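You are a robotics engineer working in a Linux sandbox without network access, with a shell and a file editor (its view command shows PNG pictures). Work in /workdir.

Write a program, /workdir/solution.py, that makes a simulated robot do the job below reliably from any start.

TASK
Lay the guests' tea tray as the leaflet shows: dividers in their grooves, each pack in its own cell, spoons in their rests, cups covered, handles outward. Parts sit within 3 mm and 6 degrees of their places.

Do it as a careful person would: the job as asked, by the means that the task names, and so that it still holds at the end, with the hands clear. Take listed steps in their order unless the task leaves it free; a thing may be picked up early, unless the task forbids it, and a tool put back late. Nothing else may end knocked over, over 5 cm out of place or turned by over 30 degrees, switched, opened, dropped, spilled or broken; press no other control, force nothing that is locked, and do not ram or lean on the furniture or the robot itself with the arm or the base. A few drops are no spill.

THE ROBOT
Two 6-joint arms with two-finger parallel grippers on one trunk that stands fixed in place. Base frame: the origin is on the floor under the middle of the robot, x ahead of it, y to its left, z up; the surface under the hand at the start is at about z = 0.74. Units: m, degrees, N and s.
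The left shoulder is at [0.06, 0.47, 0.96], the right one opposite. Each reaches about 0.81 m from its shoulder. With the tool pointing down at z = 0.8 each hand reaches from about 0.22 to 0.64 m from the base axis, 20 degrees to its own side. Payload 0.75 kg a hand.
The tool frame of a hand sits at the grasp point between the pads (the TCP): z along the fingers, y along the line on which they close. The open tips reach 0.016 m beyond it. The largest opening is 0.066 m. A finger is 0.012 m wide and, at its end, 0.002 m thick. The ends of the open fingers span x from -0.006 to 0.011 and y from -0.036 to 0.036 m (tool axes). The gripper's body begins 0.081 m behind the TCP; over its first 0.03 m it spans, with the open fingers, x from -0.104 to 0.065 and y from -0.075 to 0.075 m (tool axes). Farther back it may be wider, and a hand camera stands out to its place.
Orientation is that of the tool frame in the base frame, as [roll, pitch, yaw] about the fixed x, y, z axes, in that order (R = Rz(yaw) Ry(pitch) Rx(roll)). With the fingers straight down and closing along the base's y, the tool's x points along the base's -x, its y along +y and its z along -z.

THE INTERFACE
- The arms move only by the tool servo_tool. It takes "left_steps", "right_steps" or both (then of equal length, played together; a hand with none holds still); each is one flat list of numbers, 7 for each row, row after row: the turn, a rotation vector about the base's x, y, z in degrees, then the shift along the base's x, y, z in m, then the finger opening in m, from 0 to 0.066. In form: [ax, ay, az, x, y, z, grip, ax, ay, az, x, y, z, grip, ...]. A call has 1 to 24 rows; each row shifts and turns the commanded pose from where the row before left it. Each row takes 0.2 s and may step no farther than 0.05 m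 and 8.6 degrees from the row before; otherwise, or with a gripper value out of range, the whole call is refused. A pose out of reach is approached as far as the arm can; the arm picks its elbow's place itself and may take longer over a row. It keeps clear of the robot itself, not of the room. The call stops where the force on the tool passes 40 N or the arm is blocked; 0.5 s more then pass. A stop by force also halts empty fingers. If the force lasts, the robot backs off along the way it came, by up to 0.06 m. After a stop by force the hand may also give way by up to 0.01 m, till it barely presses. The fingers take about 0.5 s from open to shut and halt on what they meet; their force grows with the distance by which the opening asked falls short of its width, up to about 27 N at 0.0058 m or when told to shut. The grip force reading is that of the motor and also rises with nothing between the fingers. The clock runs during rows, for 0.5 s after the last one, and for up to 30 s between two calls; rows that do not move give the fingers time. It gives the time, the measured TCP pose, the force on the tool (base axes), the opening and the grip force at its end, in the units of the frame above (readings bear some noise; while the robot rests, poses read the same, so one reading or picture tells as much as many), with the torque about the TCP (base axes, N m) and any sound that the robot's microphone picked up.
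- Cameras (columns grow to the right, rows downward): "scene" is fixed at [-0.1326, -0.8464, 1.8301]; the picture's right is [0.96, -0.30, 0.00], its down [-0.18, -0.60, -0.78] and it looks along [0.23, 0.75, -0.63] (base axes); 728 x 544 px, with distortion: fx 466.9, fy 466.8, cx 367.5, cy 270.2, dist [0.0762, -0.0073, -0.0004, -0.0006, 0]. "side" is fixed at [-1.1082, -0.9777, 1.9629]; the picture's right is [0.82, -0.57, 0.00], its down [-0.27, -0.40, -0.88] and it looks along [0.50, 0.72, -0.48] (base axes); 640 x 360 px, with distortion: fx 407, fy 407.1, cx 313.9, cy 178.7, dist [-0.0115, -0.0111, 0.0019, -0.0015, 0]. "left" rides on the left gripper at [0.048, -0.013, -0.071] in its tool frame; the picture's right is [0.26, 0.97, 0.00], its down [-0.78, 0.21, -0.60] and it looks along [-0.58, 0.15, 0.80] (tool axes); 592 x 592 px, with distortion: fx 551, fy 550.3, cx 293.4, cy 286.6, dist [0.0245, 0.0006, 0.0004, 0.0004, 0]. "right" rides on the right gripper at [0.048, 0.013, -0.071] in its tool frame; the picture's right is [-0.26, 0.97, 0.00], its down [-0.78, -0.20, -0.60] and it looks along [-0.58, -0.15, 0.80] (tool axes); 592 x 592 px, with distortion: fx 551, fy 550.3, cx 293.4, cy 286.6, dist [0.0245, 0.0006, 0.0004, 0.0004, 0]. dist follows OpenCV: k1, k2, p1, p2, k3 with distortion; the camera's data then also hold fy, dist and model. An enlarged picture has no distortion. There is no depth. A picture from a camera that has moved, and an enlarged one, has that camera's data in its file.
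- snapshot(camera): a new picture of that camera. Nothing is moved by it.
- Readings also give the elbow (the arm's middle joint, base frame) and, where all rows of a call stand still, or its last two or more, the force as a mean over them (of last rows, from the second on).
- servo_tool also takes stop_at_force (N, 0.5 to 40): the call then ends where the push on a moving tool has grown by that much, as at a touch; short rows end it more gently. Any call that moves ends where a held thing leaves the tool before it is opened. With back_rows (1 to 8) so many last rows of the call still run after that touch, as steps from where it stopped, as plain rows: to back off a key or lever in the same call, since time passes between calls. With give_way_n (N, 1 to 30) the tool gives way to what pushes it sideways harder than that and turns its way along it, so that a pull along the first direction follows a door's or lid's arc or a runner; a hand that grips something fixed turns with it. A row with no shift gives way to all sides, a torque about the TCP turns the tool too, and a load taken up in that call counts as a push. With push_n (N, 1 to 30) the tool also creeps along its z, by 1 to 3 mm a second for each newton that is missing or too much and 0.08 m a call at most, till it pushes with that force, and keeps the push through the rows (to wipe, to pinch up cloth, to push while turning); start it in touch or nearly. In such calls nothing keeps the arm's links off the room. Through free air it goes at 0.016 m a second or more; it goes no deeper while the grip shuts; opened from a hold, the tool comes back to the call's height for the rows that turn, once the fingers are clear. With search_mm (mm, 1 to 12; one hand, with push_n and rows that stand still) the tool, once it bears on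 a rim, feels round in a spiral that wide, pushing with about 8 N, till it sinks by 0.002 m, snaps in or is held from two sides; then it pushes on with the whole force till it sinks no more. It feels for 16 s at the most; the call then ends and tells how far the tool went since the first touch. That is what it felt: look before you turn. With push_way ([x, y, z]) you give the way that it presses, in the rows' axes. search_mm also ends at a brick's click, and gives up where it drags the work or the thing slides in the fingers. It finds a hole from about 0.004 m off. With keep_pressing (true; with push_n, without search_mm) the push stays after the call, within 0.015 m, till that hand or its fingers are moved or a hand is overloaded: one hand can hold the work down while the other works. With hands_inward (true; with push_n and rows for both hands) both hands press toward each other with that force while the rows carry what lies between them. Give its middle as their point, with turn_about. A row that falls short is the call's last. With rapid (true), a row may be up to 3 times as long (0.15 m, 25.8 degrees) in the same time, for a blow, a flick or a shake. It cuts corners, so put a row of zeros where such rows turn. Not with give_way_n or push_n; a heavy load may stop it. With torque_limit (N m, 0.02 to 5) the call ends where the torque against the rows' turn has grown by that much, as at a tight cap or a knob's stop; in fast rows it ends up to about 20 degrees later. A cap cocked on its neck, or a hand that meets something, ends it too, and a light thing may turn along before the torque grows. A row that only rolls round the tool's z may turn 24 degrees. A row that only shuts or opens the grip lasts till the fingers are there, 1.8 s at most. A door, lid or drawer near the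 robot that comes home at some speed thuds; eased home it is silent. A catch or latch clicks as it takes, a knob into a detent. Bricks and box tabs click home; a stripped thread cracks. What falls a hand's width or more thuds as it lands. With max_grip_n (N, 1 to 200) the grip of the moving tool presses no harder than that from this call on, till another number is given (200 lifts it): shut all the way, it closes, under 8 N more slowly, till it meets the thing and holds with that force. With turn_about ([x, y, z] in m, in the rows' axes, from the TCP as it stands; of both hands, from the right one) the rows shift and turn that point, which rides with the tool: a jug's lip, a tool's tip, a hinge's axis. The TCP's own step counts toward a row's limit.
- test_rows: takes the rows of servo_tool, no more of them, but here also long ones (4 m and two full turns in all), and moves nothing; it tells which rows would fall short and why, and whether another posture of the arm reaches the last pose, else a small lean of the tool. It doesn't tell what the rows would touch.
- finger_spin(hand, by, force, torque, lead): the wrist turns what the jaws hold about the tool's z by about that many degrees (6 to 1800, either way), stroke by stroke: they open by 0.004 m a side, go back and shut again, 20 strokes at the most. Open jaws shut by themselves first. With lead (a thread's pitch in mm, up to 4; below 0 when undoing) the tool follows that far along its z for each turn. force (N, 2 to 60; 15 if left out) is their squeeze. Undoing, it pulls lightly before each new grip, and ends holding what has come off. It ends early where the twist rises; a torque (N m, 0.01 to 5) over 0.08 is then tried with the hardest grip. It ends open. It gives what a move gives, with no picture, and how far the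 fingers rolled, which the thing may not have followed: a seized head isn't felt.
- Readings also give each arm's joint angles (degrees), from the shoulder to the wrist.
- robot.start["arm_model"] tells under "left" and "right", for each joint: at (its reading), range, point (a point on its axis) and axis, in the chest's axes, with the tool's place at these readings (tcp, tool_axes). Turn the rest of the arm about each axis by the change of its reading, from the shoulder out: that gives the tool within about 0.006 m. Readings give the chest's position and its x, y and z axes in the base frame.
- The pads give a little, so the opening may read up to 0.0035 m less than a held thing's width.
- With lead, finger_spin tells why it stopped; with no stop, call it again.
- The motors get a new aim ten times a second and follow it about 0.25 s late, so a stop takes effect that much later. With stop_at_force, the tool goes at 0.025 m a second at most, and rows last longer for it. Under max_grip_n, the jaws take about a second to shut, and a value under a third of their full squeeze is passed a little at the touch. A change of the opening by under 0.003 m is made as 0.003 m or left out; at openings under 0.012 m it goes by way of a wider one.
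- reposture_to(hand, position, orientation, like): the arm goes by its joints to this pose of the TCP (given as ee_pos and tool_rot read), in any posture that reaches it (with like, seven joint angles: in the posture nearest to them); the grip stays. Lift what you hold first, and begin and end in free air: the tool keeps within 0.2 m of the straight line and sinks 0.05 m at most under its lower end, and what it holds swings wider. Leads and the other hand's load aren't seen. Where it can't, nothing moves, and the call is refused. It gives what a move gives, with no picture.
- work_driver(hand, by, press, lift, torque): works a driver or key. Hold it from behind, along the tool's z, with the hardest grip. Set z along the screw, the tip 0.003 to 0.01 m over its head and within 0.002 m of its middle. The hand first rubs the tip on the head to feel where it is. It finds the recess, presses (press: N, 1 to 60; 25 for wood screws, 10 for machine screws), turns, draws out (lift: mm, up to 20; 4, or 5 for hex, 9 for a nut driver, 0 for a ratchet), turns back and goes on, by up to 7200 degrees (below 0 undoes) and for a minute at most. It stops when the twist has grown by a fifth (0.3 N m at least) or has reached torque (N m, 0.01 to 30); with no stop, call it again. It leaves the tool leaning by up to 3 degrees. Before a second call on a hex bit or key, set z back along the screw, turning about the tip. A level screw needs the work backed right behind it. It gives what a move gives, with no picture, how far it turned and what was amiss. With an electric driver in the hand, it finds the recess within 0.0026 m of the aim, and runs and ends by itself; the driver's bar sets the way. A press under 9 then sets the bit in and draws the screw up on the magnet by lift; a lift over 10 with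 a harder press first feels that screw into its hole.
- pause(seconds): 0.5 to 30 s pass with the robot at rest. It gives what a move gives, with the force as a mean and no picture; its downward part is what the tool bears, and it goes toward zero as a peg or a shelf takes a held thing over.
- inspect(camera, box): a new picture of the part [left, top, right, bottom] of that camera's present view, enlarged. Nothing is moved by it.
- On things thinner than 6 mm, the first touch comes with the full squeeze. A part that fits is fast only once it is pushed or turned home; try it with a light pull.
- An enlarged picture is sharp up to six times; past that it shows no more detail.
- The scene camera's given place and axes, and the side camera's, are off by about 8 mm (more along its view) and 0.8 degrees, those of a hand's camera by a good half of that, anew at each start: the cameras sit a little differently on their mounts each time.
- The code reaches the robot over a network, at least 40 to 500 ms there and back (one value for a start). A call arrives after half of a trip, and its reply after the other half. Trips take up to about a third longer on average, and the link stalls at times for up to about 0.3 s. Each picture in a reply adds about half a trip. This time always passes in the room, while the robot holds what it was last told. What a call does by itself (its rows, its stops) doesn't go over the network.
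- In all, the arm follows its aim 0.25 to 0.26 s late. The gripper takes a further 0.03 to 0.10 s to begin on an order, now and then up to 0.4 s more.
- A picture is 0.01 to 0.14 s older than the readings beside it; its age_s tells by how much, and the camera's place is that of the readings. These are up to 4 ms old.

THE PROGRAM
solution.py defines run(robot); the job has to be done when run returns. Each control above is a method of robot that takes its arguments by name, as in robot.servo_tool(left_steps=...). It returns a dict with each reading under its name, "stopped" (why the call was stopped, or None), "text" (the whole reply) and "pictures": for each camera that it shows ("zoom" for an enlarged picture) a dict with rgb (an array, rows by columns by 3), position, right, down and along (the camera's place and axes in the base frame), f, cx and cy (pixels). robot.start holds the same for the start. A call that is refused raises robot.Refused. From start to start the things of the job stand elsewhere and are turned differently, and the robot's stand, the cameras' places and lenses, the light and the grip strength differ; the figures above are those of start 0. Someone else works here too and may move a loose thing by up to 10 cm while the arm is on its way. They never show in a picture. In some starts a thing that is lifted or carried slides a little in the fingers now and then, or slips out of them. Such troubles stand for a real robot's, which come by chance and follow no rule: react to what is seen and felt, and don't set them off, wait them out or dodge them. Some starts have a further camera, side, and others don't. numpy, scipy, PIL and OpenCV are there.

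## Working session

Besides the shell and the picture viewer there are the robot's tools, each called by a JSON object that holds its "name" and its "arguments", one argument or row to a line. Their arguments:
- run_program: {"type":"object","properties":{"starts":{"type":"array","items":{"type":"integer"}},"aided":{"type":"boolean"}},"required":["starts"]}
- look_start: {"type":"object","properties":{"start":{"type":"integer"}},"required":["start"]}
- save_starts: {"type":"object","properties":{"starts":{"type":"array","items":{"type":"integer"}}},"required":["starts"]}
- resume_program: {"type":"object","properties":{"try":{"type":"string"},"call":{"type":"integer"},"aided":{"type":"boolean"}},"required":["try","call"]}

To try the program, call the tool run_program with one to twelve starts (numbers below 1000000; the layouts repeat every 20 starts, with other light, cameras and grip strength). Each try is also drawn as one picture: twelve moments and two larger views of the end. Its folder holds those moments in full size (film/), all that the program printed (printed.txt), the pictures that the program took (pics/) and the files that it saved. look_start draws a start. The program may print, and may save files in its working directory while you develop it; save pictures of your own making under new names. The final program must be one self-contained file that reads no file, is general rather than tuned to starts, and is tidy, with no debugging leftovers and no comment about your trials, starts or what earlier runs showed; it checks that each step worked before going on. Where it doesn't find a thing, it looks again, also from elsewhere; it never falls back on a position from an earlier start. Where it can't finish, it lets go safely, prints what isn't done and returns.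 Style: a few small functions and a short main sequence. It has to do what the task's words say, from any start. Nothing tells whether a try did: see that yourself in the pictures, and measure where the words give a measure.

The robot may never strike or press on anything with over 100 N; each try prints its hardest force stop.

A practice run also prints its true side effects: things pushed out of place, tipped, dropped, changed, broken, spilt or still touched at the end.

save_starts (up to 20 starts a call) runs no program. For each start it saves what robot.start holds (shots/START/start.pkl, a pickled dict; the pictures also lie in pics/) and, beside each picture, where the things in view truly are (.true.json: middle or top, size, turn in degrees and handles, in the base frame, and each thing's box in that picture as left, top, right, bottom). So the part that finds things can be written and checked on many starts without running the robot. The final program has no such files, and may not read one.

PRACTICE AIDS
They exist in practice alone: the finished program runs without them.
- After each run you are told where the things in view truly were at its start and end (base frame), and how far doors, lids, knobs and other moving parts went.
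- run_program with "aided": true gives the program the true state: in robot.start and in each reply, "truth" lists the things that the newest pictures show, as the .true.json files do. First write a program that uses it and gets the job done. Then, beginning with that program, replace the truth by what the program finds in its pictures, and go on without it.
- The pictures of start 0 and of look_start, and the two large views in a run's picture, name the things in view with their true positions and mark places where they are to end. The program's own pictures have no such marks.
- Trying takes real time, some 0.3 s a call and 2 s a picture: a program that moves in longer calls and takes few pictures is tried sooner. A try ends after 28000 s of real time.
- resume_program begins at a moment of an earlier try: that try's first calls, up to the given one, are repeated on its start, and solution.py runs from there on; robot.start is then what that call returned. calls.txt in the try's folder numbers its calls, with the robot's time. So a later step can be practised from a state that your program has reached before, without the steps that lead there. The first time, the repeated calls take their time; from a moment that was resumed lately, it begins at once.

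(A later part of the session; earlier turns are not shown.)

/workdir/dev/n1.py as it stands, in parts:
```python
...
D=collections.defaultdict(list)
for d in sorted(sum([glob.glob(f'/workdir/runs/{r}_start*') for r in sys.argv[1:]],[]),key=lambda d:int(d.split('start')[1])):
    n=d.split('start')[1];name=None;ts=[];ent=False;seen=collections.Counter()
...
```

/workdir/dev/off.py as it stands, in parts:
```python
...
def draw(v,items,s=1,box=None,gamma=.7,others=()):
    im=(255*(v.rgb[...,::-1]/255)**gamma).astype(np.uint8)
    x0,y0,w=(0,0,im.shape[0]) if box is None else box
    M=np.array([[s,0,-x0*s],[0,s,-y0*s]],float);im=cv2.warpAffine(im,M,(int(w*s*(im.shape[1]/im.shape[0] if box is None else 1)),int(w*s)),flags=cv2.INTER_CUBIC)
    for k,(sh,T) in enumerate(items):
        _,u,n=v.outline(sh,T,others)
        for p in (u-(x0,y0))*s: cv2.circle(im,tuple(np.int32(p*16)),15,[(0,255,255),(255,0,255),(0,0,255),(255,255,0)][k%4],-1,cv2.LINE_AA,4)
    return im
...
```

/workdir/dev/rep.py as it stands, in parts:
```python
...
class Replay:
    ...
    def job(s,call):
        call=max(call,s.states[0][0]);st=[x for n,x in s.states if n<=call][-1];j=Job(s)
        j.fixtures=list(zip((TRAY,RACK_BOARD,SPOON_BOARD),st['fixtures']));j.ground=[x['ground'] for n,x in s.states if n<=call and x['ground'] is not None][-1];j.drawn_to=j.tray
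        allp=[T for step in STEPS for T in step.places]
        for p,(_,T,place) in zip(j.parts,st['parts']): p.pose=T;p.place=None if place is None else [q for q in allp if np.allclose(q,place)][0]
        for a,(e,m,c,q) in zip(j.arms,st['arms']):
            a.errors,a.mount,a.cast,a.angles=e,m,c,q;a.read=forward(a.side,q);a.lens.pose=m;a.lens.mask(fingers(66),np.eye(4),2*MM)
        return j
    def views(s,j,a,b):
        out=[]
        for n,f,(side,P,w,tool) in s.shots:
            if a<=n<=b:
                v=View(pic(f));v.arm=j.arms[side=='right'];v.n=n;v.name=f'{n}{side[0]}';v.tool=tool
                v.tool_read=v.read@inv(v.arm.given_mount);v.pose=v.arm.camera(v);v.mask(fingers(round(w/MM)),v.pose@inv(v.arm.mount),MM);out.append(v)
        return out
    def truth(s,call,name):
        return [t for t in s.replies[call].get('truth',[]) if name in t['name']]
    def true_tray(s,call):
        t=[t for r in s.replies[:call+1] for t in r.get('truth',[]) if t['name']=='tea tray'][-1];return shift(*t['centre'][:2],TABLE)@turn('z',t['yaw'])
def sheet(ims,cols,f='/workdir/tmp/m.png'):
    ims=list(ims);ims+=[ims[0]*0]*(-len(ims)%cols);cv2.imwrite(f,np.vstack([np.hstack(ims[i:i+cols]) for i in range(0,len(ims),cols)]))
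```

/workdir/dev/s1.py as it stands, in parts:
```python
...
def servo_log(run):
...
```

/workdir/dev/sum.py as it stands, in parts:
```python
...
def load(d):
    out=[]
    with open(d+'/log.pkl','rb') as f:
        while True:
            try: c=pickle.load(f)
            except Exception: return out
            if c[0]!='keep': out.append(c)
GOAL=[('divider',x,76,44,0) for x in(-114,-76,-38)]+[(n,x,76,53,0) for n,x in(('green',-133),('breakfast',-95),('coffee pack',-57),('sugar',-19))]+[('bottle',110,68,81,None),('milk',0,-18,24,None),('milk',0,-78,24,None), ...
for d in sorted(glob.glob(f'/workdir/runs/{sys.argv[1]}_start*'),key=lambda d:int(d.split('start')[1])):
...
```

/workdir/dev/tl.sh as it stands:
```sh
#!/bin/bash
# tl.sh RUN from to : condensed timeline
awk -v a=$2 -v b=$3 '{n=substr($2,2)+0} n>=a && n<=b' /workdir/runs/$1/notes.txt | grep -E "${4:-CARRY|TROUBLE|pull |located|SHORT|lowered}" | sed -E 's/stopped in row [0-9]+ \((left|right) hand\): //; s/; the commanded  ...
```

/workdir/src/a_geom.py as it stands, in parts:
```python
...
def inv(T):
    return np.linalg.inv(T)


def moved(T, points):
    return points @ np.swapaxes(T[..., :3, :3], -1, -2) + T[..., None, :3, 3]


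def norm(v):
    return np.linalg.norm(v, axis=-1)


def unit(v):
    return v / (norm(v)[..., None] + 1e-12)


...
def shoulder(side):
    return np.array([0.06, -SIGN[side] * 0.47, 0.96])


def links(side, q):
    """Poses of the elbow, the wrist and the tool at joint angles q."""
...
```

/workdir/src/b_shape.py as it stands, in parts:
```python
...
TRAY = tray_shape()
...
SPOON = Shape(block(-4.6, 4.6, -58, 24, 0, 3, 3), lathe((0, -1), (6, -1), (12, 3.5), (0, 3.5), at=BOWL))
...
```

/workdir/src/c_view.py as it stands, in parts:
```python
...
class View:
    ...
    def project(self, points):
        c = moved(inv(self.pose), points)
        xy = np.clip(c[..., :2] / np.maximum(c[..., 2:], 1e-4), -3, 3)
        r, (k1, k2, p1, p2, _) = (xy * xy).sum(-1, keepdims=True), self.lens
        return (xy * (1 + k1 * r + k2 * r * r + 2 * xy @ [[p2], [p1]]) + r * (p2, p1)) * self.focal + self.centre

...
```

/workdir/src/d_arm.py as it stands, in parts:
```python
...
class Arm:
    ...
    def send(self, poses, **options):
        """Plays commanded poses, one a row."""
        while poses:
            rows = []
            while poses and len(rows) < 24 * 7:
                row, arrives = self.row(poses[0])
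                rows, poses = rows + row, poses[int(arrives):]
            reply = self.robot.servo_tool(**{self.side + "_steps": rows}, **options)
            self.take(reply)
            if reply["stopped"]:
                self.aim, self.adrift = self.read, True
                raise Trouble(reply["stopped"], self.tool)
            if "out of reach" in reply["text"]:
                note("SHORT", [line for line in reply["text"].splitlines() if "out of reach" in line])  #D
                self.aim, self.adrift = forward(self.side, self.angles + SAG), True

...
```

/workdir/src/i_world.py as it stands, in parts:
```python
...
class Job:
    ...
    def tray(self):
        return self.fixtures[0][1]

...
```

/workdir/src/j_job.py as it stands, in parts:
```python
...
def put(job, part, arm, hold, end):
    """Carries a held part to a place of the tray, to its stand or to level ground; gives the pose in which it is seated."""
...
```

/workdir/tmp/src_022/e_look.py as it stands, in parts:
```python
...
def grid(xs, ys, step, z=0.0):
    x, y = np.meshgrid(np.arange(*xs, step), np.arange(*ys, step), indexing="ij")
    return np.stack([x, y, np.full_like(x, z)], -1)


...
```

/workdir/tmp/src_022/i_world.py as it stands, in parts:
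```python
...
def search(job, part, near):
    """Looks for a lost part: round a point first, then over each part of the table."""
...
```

```bash
cd /workdir
cat dev/s1.py
```

```text
import sys; sys.path.insert(0,'/workdir/dev')
from off import *
def servo_log(run):
    L=calls(run); st=L[0][2]; aim={s:read_tool(st,s) for s in SIGN}; out=[]; n=0; tag=None; side='left'
    for name,k,r in L[1:]:
        if name=='keep':
            if k=='aim': aim['left']=r[0]
            else: tag=(k,)+tuple(x for x in r if np.isscalar(x))
            continue
        n+=1
        if 'refused' in r: continue
        e={'n':n,'name':name,'t':r.get('time_s'),'k':k,'r':r,'tag':tag}
        if name=='reposture_to':
            side=k['hand']; aim[side]=pose(Rotation.from_euler('xyz',k['orientation'],degrees=True).as_matrix(),k['position'])
        if name in('servo_tool','pause','reposture_to'):
            if name=='servo_tool': side='left' if 'left_steps' in k else 'right'
            s=side
            rows=np.reshape(k.get(s+'_steps',[]),(-1,7)); path=[inverse(s,aim[s])]
            for w in rows:
                aim[s]=pose(Rotation.from_rotvec(w[:3],degrees=True).as_matrix()@aim[s][:3,:3],aim[s][:3,3]+w[3:6]); path.append(inverse(s,aim[s]))
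            e.update(side=s,path=np.array(path),q=inverse(s,read_tool(r,s)),qj=np.delete(r[s+'_joint angles'],2),f=np.array(r[s+'_ft_force']),aim=aim[s],read=read_tool(r,s))
            if r['stopped']: aim[s]=read_tool(r,s)
        out.append(e)
    return out
np.set_printoptions(precision=2,formatter={'float':lambda x:'%5.2f'%x})
if __name__=='__main__':
    S=servo_log(sys.argv[1]); a,b=int(sys.argv[2]),int(sys.argv[3]); prev=None
    for e in S:
        if 'side' in e:
            if a<=e['n']<=b and prev: print(e['n'],'%.1f'%e['t'],len(e['path'])-1,'dA',np.clip(e['path'][-1]-e['path'][0],-9.99,9.99),'A-q',e['path'][-1]-e['qj'])
            prev=e
```

```bash
cd /workdir/dev && cat > s7.py <<'E'
from s1 import *
rows=[]
for d in sorted(glob.glob('/workdir/runs/029_start*')):
    S=servo_log(d);prev={};bad={'left':0,'right':0}
    for e in S:
        if 'side' not in e: continue
        s=e['side']
        if e['name']=='reposture_to': bad[s]=0
        if e['r']['stopped'] or 'out of reach' in e['r']['text']: bad[s]=1
        if s in prev and not bad[s]:
            el,wr,T=links(s,e['q']);sh=shoulder(s);r=lambda X:norm((X[:3,3]-sh)[:2])
            u=unit((wr[:3,3]-sh)[:2]);h=lambda X:(X[:2,3]-sh[:2])@u
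            rows.append(np.r_[int(d.split('start')[1]),s=='right',len(e['path'])-1,e['r'][s+'_width'],h(el),h(wr),h(T),e['q']-prev[s]['q'],e['path'][-1]-e['q'],e['f'],e['path'][-1]-e['path'][0]])
        prev[s]=e
A=np.array(rows);np.save('/workdir/tmp/servo.npy',A);print(A.shape)
import matplotlib;matplotlib.use('Agg');import matplotlib.pyplot as P
f,ax=P.subplots(2,3,figsize=(15,8))
tq=[None,(.5*A[:,4]+A[:,5]+.8*A[:,6]),(A[:,5]-A[:,4])+.8*(A[:,6]-A[:,4])]
for r,small in enumerate((0,1)):
  for j in range(3):
    m=(abs(A[:,7+j])>.12)&((A[:,2]<=1) if small else (A[:,2]>1))
    x=A[:,6] if j==0 else tq[j]
    ax[r,j].scatter(x[m],A[m,13+j],c=np.sign(A[m,7+j]),s=3,cmap='coolwarm');ax[r,j].set_ylim(*[(-1,1),(-3,1.5),(-2,1.5)][j]);ax[r,j].grid();ax[r,j].set_title(f'joint {j} '+('1 row' if small else 'long'))
P.tight_layout();P.savefig('/workdir/tmp/m.png',dpi=80)
E
python s7.py
```

```text
(10414, 28)Traceback (most recent call last):
  File "/workdir/dev/s7.py", line 16, in <module>
    import matplotlib;matplotlib.use('Agg');import matplotlib.pyplot as P
    ^^^^^^^^^^^^^^^^^
ModuleNotFoundError: No module named 'matplotlib'
```

View /workdir/tmp/m.png

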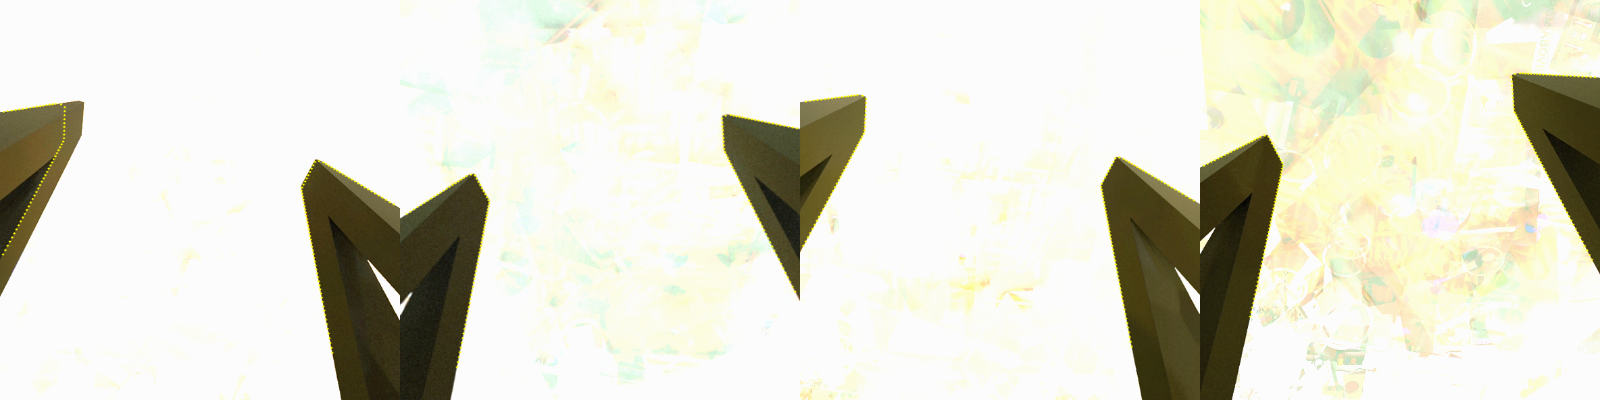

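```bash
cd /workdir/dev && cat > s8.py <<'E'
import numpy as np
np.set_printoptions(precision=2,suppress=True,linewidth=200)
A=np.load('/workdir/tmp/servo.npy')
tq=[A[:,6],(.5*A[:,4]+A[:,5]+.8*A[:,6])/2.3,((A[:,5]-A[:,4])+.8*(A[:,6]-A[:,4]))/1.8]
for j in range(3):
  for small in (1,0):
    line=f'j{j} {"1row" if small else "long"} '
    edges=np.percentile(tq[j],[1,15,40,65,88,99.5])
    for a,b in zip(edges,edges[1:]):
        line+=f'| {(a+b)/2:.2f}:'
        for sg in (1,-1):
            m=(A[:,7+j]*sg>.08)&((A[:,2]<=1) if small else (A[:,2]>1))&(tq[j]>=a)&(tq[j]<b)&(abs(A[:,21])<7)
            x=A[m,13+j];line+=f' {np.median(x):5.2f}~{(np.percentile(x,84)-np.percentile(x,16))/2:.2f}'
    print(line)
j=1
for st in np.unique(A[:,0]):
    line=f'{st:.0f} '
    for side in (0,1):
      for j in (1,2):
        for sg in (1,-1):
            m=(A[:,7+j]*sg>.08)&(A[:,2]<=1)&(A[:,0]==st)&(A[:,1]==side)&(abs(A[:,21])<7);x=A[m,13+j];line+=f' {np.median(x):5.2f}~{(np.percentile(x,84)-np.percentile(x,16))/2:.2f}'
      line+=' |'
    print(line)
E
python s8.py
```

```text
j0 1row | 0.30:  0.08~0.16 -0.09~0.16| 0.47:  0.10~0.15 -0.13~0.16| 0.56:  0.10~0.07 -0.10~0.07| 0.63:  0.13~0.15 -0.08~0.14| 0.69:  0.10~0.09 -0.08~0.11
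j0 long | 0.30:  0.11~0.16 -0.14~0.20| 0.47:  0.08~0.13 -0.09~0.13| 0.56:  0.06~0.14 -0.10~0.13| 0.63:  0.08~0.14 -0.10~0.13| 0.69:  0.09~0.14 -0.11~0.09
j1 1row | 0.24: -0.02~0.22 -1.55~0.60| 0.41: -0.28~0.19 -1.89~0.58| 0.48: -0.44~0.28 -2.16~0.39| 0.53: -0.56~0.40 -2.20~0.86| 0.56: -0.60~0.50 -2.18~1.03
j1 long | 0.24: -0.15~0.20 -1.17~0.50| 0.41: -0.30~0.22 -1.80~0.48| 0.48: -0.36~0.23 -2.07~0.74| 0.53: -0.46~0.27 -2.25~0.53| 0.56: -0.55~0.47 -1.81~0.92
j2 1row | 0.21: -0.05~0.27 -0.62~0.28| 0.27: -0.17~0.35 -0.68~0.35| 0.30: -0.34~0.39 -0.56~0.46| 0.31: -0.45~0.66 -0.57~0.54| 0.34: -0.40~0.40 -0.65~0.43
j2 long | 0.21:  0.01~0.27 -0.70~0.31| 0.27: -0.02~0.29 -0.87~0.44| 0.30: -0.01~0.29 -0.85~0.55| 0.31: -0.04~0.34 -0.87~0.58| 0.34: -0.05~0.35 -0.79~0.54
20  -0.32~0.31 -2.13~0.78 -0.35~0.36 -0.60~0.36 | -0.40~0.37 -2.31~1.00 -0.41~0.40 -0.48~0.45 |
22  -0.22~0.25 -2.03~0.31 -0.19~0.41 -0.65~0.42 | -0.69~0.41 -2.19~0.45 -0.20~0.44 -0.58~0.45 |
24  -0.38~0.33 -1.87~0.71 -0.16~0.42 -0.56~0.36 | -0.40~0.41 -2.30~0.65 -0.45~0.50 -0.67~0.48 |
25  -0.31~0.23 -2.04~0.38 -0.28~0.39 -0.59~0.29 | -0.51~0.25 -2.33~0.47 -0.36~0.32 -0.67~0.34 |
27  -0.52~0.57 -2.07~0.94 -0.39~0.69 -0.50~0.71 | -0.51~0.41 -2.20~0.80 -0.37~0.50 -0.70~0.51 |
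28  -0.41~0.24 -2.17~0.55 -0.18~0.34 -0.51~0.35 | -0.50~0.22 -2.22~0.84 -0.28~0.37 -0.71~0.35 |
29  -0.34~0.42 -2.11~0.69 -0.20~0.46 -0.57~0.51 | -0.37~0.39 -1.82~0.92 -0.20~0.58 -0.62~0.47 |
30  -0.48~0.71 -2.16~0.74 -0.47~0.45 -0.55~0.43 | -0.42~0.31 -2.35~0.84 -0.32~0.41 -0.66~0.38 |
31  -0.46~0.40 -2.10~0.85 -0.38~0.54 -0.57~0.44 | -0.51~0.78 -2.41~0.58 -0.39~0.41 -0.61~0.80 |
32  -0.24~0.25 -1.86~0.48 -0.06~0.32 -0.60~0.36 | -0.33~0.28 -1.96~0.28 -0.16~0.39 -0.79~0.56 |
```

```bash
cd /workdir/dev && cat > w1.py <<'E'
from rep import *
ims=[]
for run,a,b in (('029_start25',400,425),('029_start32',600,621)):
    R=Replay(run);j=R.job(a);V=R.views(j,a,b);print([v.name for v in V]);j2=R.job(b)
    sp=[p.pose for p in j2.parts if p.name=='spoon' and p.pose is not None]
    for v in V[-3:]:
        ims.append(cv2.resize(draw(v,[(TRAY,j.tray)]+[(SPOON,T) for T in sp if v is V[-1]]),(480,480),interpolation=cv2.INTER_AREA))
sheet(ims,3)
E
python w1.py
```

```text
['400r', '404r', '406r', '425r']
['600l', '602l', '606l', '608l', '621l']
```

View /workdir/tmp/m.png

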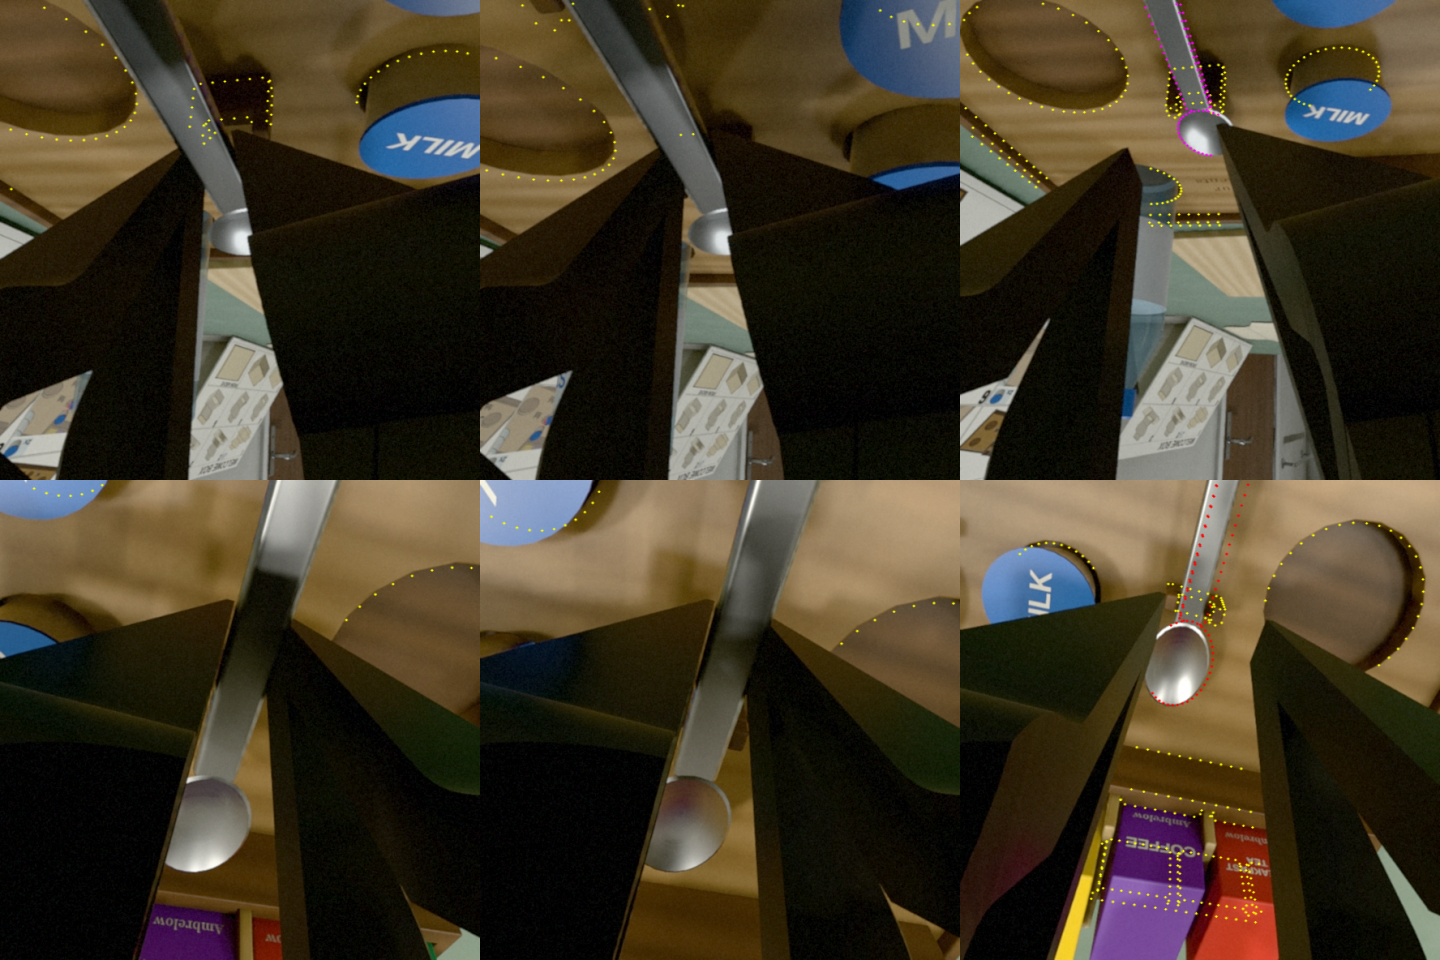

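```bash
cd /workdir/dev && cat > w2.py <<'E'
from rep import *
ims=[]
for run,a,b,name in (('029_start20',743,752,'tea cup'),('029_start24',99,108,'divider')):
    R=Replay(run);j=R.job(b);V=R.views(j,a,b);ts=[t for n in range(a,b) for t in R.truth(n,name)];print({(tuple(t['centre']),t['yaw'],t.get('tilt',0)) for t in ts})
    c=[t for t in ts if t.get('tilt',0)>30][-1]['centre'];p=moved(j.tray@inv(R.true_tray(b)),np.array([c]))[0]
    for v in V[:4]:
        u=v.project(p[None])[0];ims.append(cv2.resize(draw(v,[],1.3,(u[0]-140,u[1]-140,280)),(360,360)))
sheet(ims,4)
E
python w2.py; ./tl.sh 029_start20 743 760 "REVIEW|confirm|fixture" 90 | head -20
```

```text
{((0.596, -0.143, 0.782), -169.0, 16), ((0.395, 0.092, 0.811), 172.0, 1)}
#743 REVIEW [0.43 0.11]
#752 fixture 0 [(0.7), (0.7)] mm[0.2 0.3 0.1] deg[-0.0 0.0 -0.0]
#752 confirm divider 0.59 74 mm[-0.5 0.2 0.4] deg[-0.5 -0.2 -0.6]
#752 confirm divider 0.58 80 mm[0.1 0.5 -0.4] deg[0.0 0.2 -0.0]
#752 confirm breakfast tea 0.74 154 mm[0.4 0.0 -0.0] deg[-0.0 -0.2 0.0]
#752 confirm coffee 0.72 170 mm[0.4 -0.6 -0.1] deg[-0.4 -0.2 -0.1]
#752 confirm sugar 0.74 218 mm[0.1 -0.4 0.1] deg[-0.3 -0.0 -0.1]
#752 confirm bottle 0.68 473 mm[0.0 -0.4 0.1] deg[-0.2 -0.1 -0.1]
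#752 confirm milk 0.57 242 mm[0.2 0.1 -0.3] deg[0.0 -0.0 -0.0]
#752 confirm milk 0.24 250 mm[-1.1 -1.7 -0.6] deg[-0.2 -0.2 0.0]
#752 confirm spoon 0.56 519 mm[-0.4 0.6 -0.3] deg[0.2 0.2 0.0]
#752 confirm spoon 0.51 502 mm[-0.3 0.3 -0.7] deg[0.1 -0.5 0.0]
#752 REVIEW [0.37 0.06]
#760 fixture 0 [(0.64), (0.65)] mm[-0.1 -0.2 0.1] deg[-0.0 0.0 0.0]
#760 confirm divider 0.68 108 mm[0.9 -0.2 -0.3] deg[0.3 0.0 0.1]
#760 confirm divider 0.54 100 mm[0.1 -0.5 0.0] deg[-0.0 0.1 -0.3]
#760 confirm divider 0.63 117 mm[0.2 0.1 -0.1] deg[0.0 -0.1 -0.3]
#760 confirm green tea 0.66 301 mm[-0.3 -0.4 0.2] deg[-0.4 0.1 -0.2]
#760 confirm breakfast tea 0.72 287 mm[0.1 1.6 0.2] deg[1.2 -0.0 0.3]
#760 confirm coffee 0.69 322 mm[0.2 0.8 0.1] deg[0.6 -0.3 0.0]Traceback (most recent call last):
  File "/workdir/dev/w2.py", line 5, in <module>
    c=[t for t in ts if t.get('tilt',0)>30][-1]['centre'];p=moved(j.tray@inv(R.true_tray(b)),np.array([c]))[0]
      ~~~~~~~~~~~~~~~~~~~~~~~~~~~~~~~~~~~~~^^^^
IndexError: list index out of range
```

View /workdir/tmp/m.png

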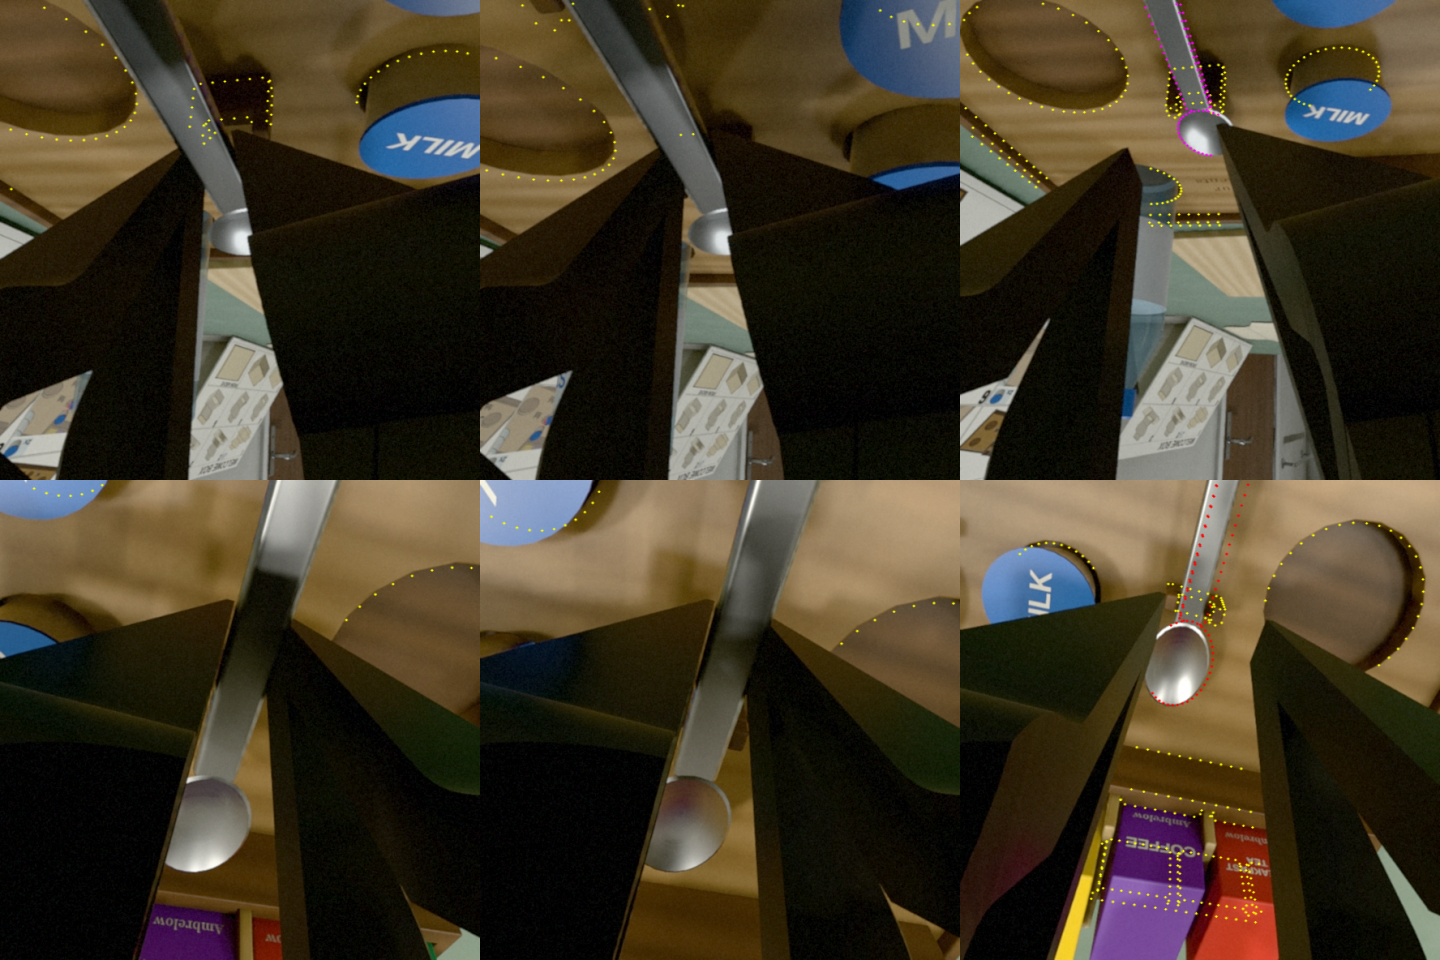

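```bash
cd /workdir/dev && cat > sl.py <<'E'
"""sl.py RUN..: slips and how they ended"""
from rep import *
import re
NM={'green tea':'green','breakfast tea':'breakfast','coffee':'coffee pack','cup':'tea cup','sugar':'sugar'}
for d in sorted(sum([glob.glob(f'/workdir/runs/{r}_start*') for r in sys.argv[1:]],[])):
    if not os.path.exists(d+'/notes.txt'): continue
    L=open(d+'/notes.txt').read().splitlines();R=None;nc=0
    for i,l in enumerate(L):
        m=re.search(r'CARRY (.*?) (left|right) [\d.]+ \[(.*?)\] [\d.]+ \[(.*?)\]',l)
        if m: name=m[1];a=np.array(m[3].split(),float);b=np.array(m[4].split(),float);nc+=1
        if 'gripped' in l: t0=float(l.split()[0])
        m=re.search(r'#(\d+) TROUBLE in put.*(left the tool|dropped).*\[(.*)\]',l)
        if m:
            R=R or Replay(d);n=int(m[1]);p=np.array(m[3].split(),float)/1e3
            ts=[t for k in range(n+2,min(n+14,len(R.replies))) for t in R.truth(k,NM.get(name,name))]
            t=min(ts[-12:],key=lambda t:norm(np.array(t['centre'][:2])-p[:2])) if ts else None
            f=[x for x in L[i:] if 'located '+name in x][:1]
            print(d[14:],n,name,'carry',nc,'dt %.0f'%(float(l.split()[0])-t0),'way %.2f/%.2f'%(norm(p[:2]-a),norm(b-a)),'z %.0f'%(p[2]*1e3-740),'->',(np.array(t['centre'])-(0,0,.74)).round(3) if t else None,'d %.2f'%norm(np.array(t['centre'][:2])-p[:2]) if t else '',t and t.get('tilt',0),'found',[re.sub(r' +',' ',x).split('#')[1].split('[')[0].replace('located '+name,'') for x in f])
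E
python sl.py 022 024 029
```

```text
024_start2 1004 spoon carry 20 dt 2 way 0.01/0.05 z 92 -> [0.409 0.059 0.022] d 0.02 1 found ['1015  0.67 ']
024_start2 1088 spoon carry 22 dt 42 way 0.06/0.06 z 155 -> [0.409 0.023 0.022] d 0.01 180 found ['1101  0.63 ']
024_start7 104 divider carry 2 dt 4 way 0.22/0.22 z 90 -> [0.363 0.088 0.002] d 0.03 90 found ['114  0.65 ']
024_start8 599 cup carry 13 dt 3 way 0.15/0.38 z 91 -> [ 0.486 -0.324  0.041] d 0.04 0 found ['609  0.57 ']
029_start20 741 cup carry 15 dt 6 way 0.15/0.22 z 124 -> [0.395 0.092 0.071] d 0.04 1 found ['995  0.55 ']
029_start20 982 cup carry 17 dt 3 way 0.00/0.22 z 115 -> [ 0.432 -0.047  0.043] d 0.01 0 found ['995  0.55 ']
029_start24 97 divider carry 2 dt 6 way 0.21/0.34 z 116 -> [0.544 0.316 0.028] d 0.02 11 found ['645  0.55 ']
029_start31 865 cup carry 16 dt 2 way 0.03/0.61 z 114 -> [ 0.614 -0.447  0.041] d 0.02 0 found ['876  0.57 ']
```

```bash
cd /workdir/dev && cat > w3.py <<'E'
from rep import *
for run,a,b,side in (('029_start29',1222,1233,'right'),('029_start24',559,568,'right'),('029_start29',1540,1548,'left'),('029_start32',1058,1067,'left'),('029_start29',1562,1570,'left')):
    R=Replay(run);tt=R.true_tray(a);line=''
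    for n in range(a,b+1):
        r=R.replies[n]
        if side+'_ee_pos' not in r: continue
        ts=R.truth(n,'spoon')
        if ts:
            t=min(ts,key=lambda t:norm(np.subtract(t['centre'],r[side+'_ee_pos'])));p=moved(inv(tt),np.array([t['centre']]))[0]*1e3
            line+=f" {n}:w{r[side+'_width']*1e3:.1f} x{p[0]-np.sign(p[0])*50:.0f} z{p[2]-33:.0f} t{t.get('tilt',0)};"
    print(run,line)
E
python w3.py
```

```text
029_start29  1222:w9.1 x3 z14 t23; 1223:w9.1 x3 z15 t23; 1224:w9.1 x4 z12 t23; 1225:w9.1 x5 z10 t23; 1226:w9.1 x2 z15 t23; 1227:w9.1 x2 z12 t23; 1228:w9.1 x3 z9 t23; 1229:w9.1 x3 z8 t22; 1230:w9.1 x4 z8 t22; 1231:w20.1 x-1 z4 t90; 1232:w20.1 x-1 z4 t90;
029_start24  559:w9.0 x-2 z6 t22; 561:w9.0 x1 z6 t24; 562:w9.0 x3 z10 t24; 563:w9.0 x2 z12 t24; 564:w9.0 x3 z6 t24; 565:w9.0 x2 z7 t24; 566:w20.0 x1 z3 t40; 567:w20.0 x1 z3 t40;
029_start29  1540:w9.1 x1 z13 t2; 1541:w9.1 x3 z7 t2; 1542:w9.1 x1 z9 t2; 1543:w9.1 x0 z6 t2; 1544:w9.1 x1 z7 t2; 1545:w9.1 x1 z7 t2; 1546:w20.1 x1 z3 t41; 1547:w20.1 x1 z3 t41;
029_start32  1058:w9.0 x0 z17 t12; 1059:w9.0 x-1 z12 t12; 1060:w9.0 x-1 z11 t12; 1061:w9.0 x1 z11 t12; 1062:w9.0 x-1 z10 t12; 1063:w9.0 x1 z12 t12; 1064:w9.0 x-2 z10 t12; 1065:w20.0 x-2 z3 t45; 1066:w20.0 x-2 z3 t45;
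029_start29  1562:w2.5 x1 z19 t48; 1564:w2.5 x4 z23 t48; 1565:w2.5 x4 z22 t48; 1566:w2.5 x6 z16 t49; 1567:w2.5 x5 z16 t49; 1568:w13.5 x-1 z4 t90; 1569:w13.5 x-1 z4 t90;
```

```bash
cd /workdir
f=$(ls runs/*/pics/*zoom*.json | head -1); echo $f; cat $f | tr -d ' \n' | cut -c1-600; echo; python -c "
import cv2,glob
print({cv2.imread(f).shape for f in glob.glob('/workdir/runs/*/pics/*zoom*.png')})"; grep -h "inspect" dev/e*.py | head -3; cd dev; python - <<'E'
from rep import *
R=Replay('029_start22');print([k for k in R.replies[100] if k!='truth']);print([k for k in R.replies[R.shots[30][0]]])
E
```

```text
runs/002_start0/pics/004_zoom.json
{"position":[0.3462,0.0696,1.0949],"right":[-0.2246,0.9691,-0.1016],"down":[0.4591,0.1972,0.8662],"along":[0.8596,0.1479,-0.4892],"f":1107.2,"cx":586.3,"cy":573.1,"age_s":0.044}

{(358, 640, 3), (543, 728, 3), (592, 592, 3)}
['stopped', 'text', 'time_s', 'left_ee_pos', 'left_tool_rot', 'left_ft_force', 'left_ft_torque', 'left_width', 'left_grip_force', 'left_joint angles', 'left_elbow', 'right_ee_pos', 'right_tool_rot', 'right_ft_force', 'right_ft_torque', 'right_width', 'right_grip_force', 'right_joint angles', 'right_elbow', "left joints allow a turn about the tool's z of", 'chest position', 'chest axes', 'pictures']
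['stopped', 'text', 'taken', 'truth', 'pictures']
```

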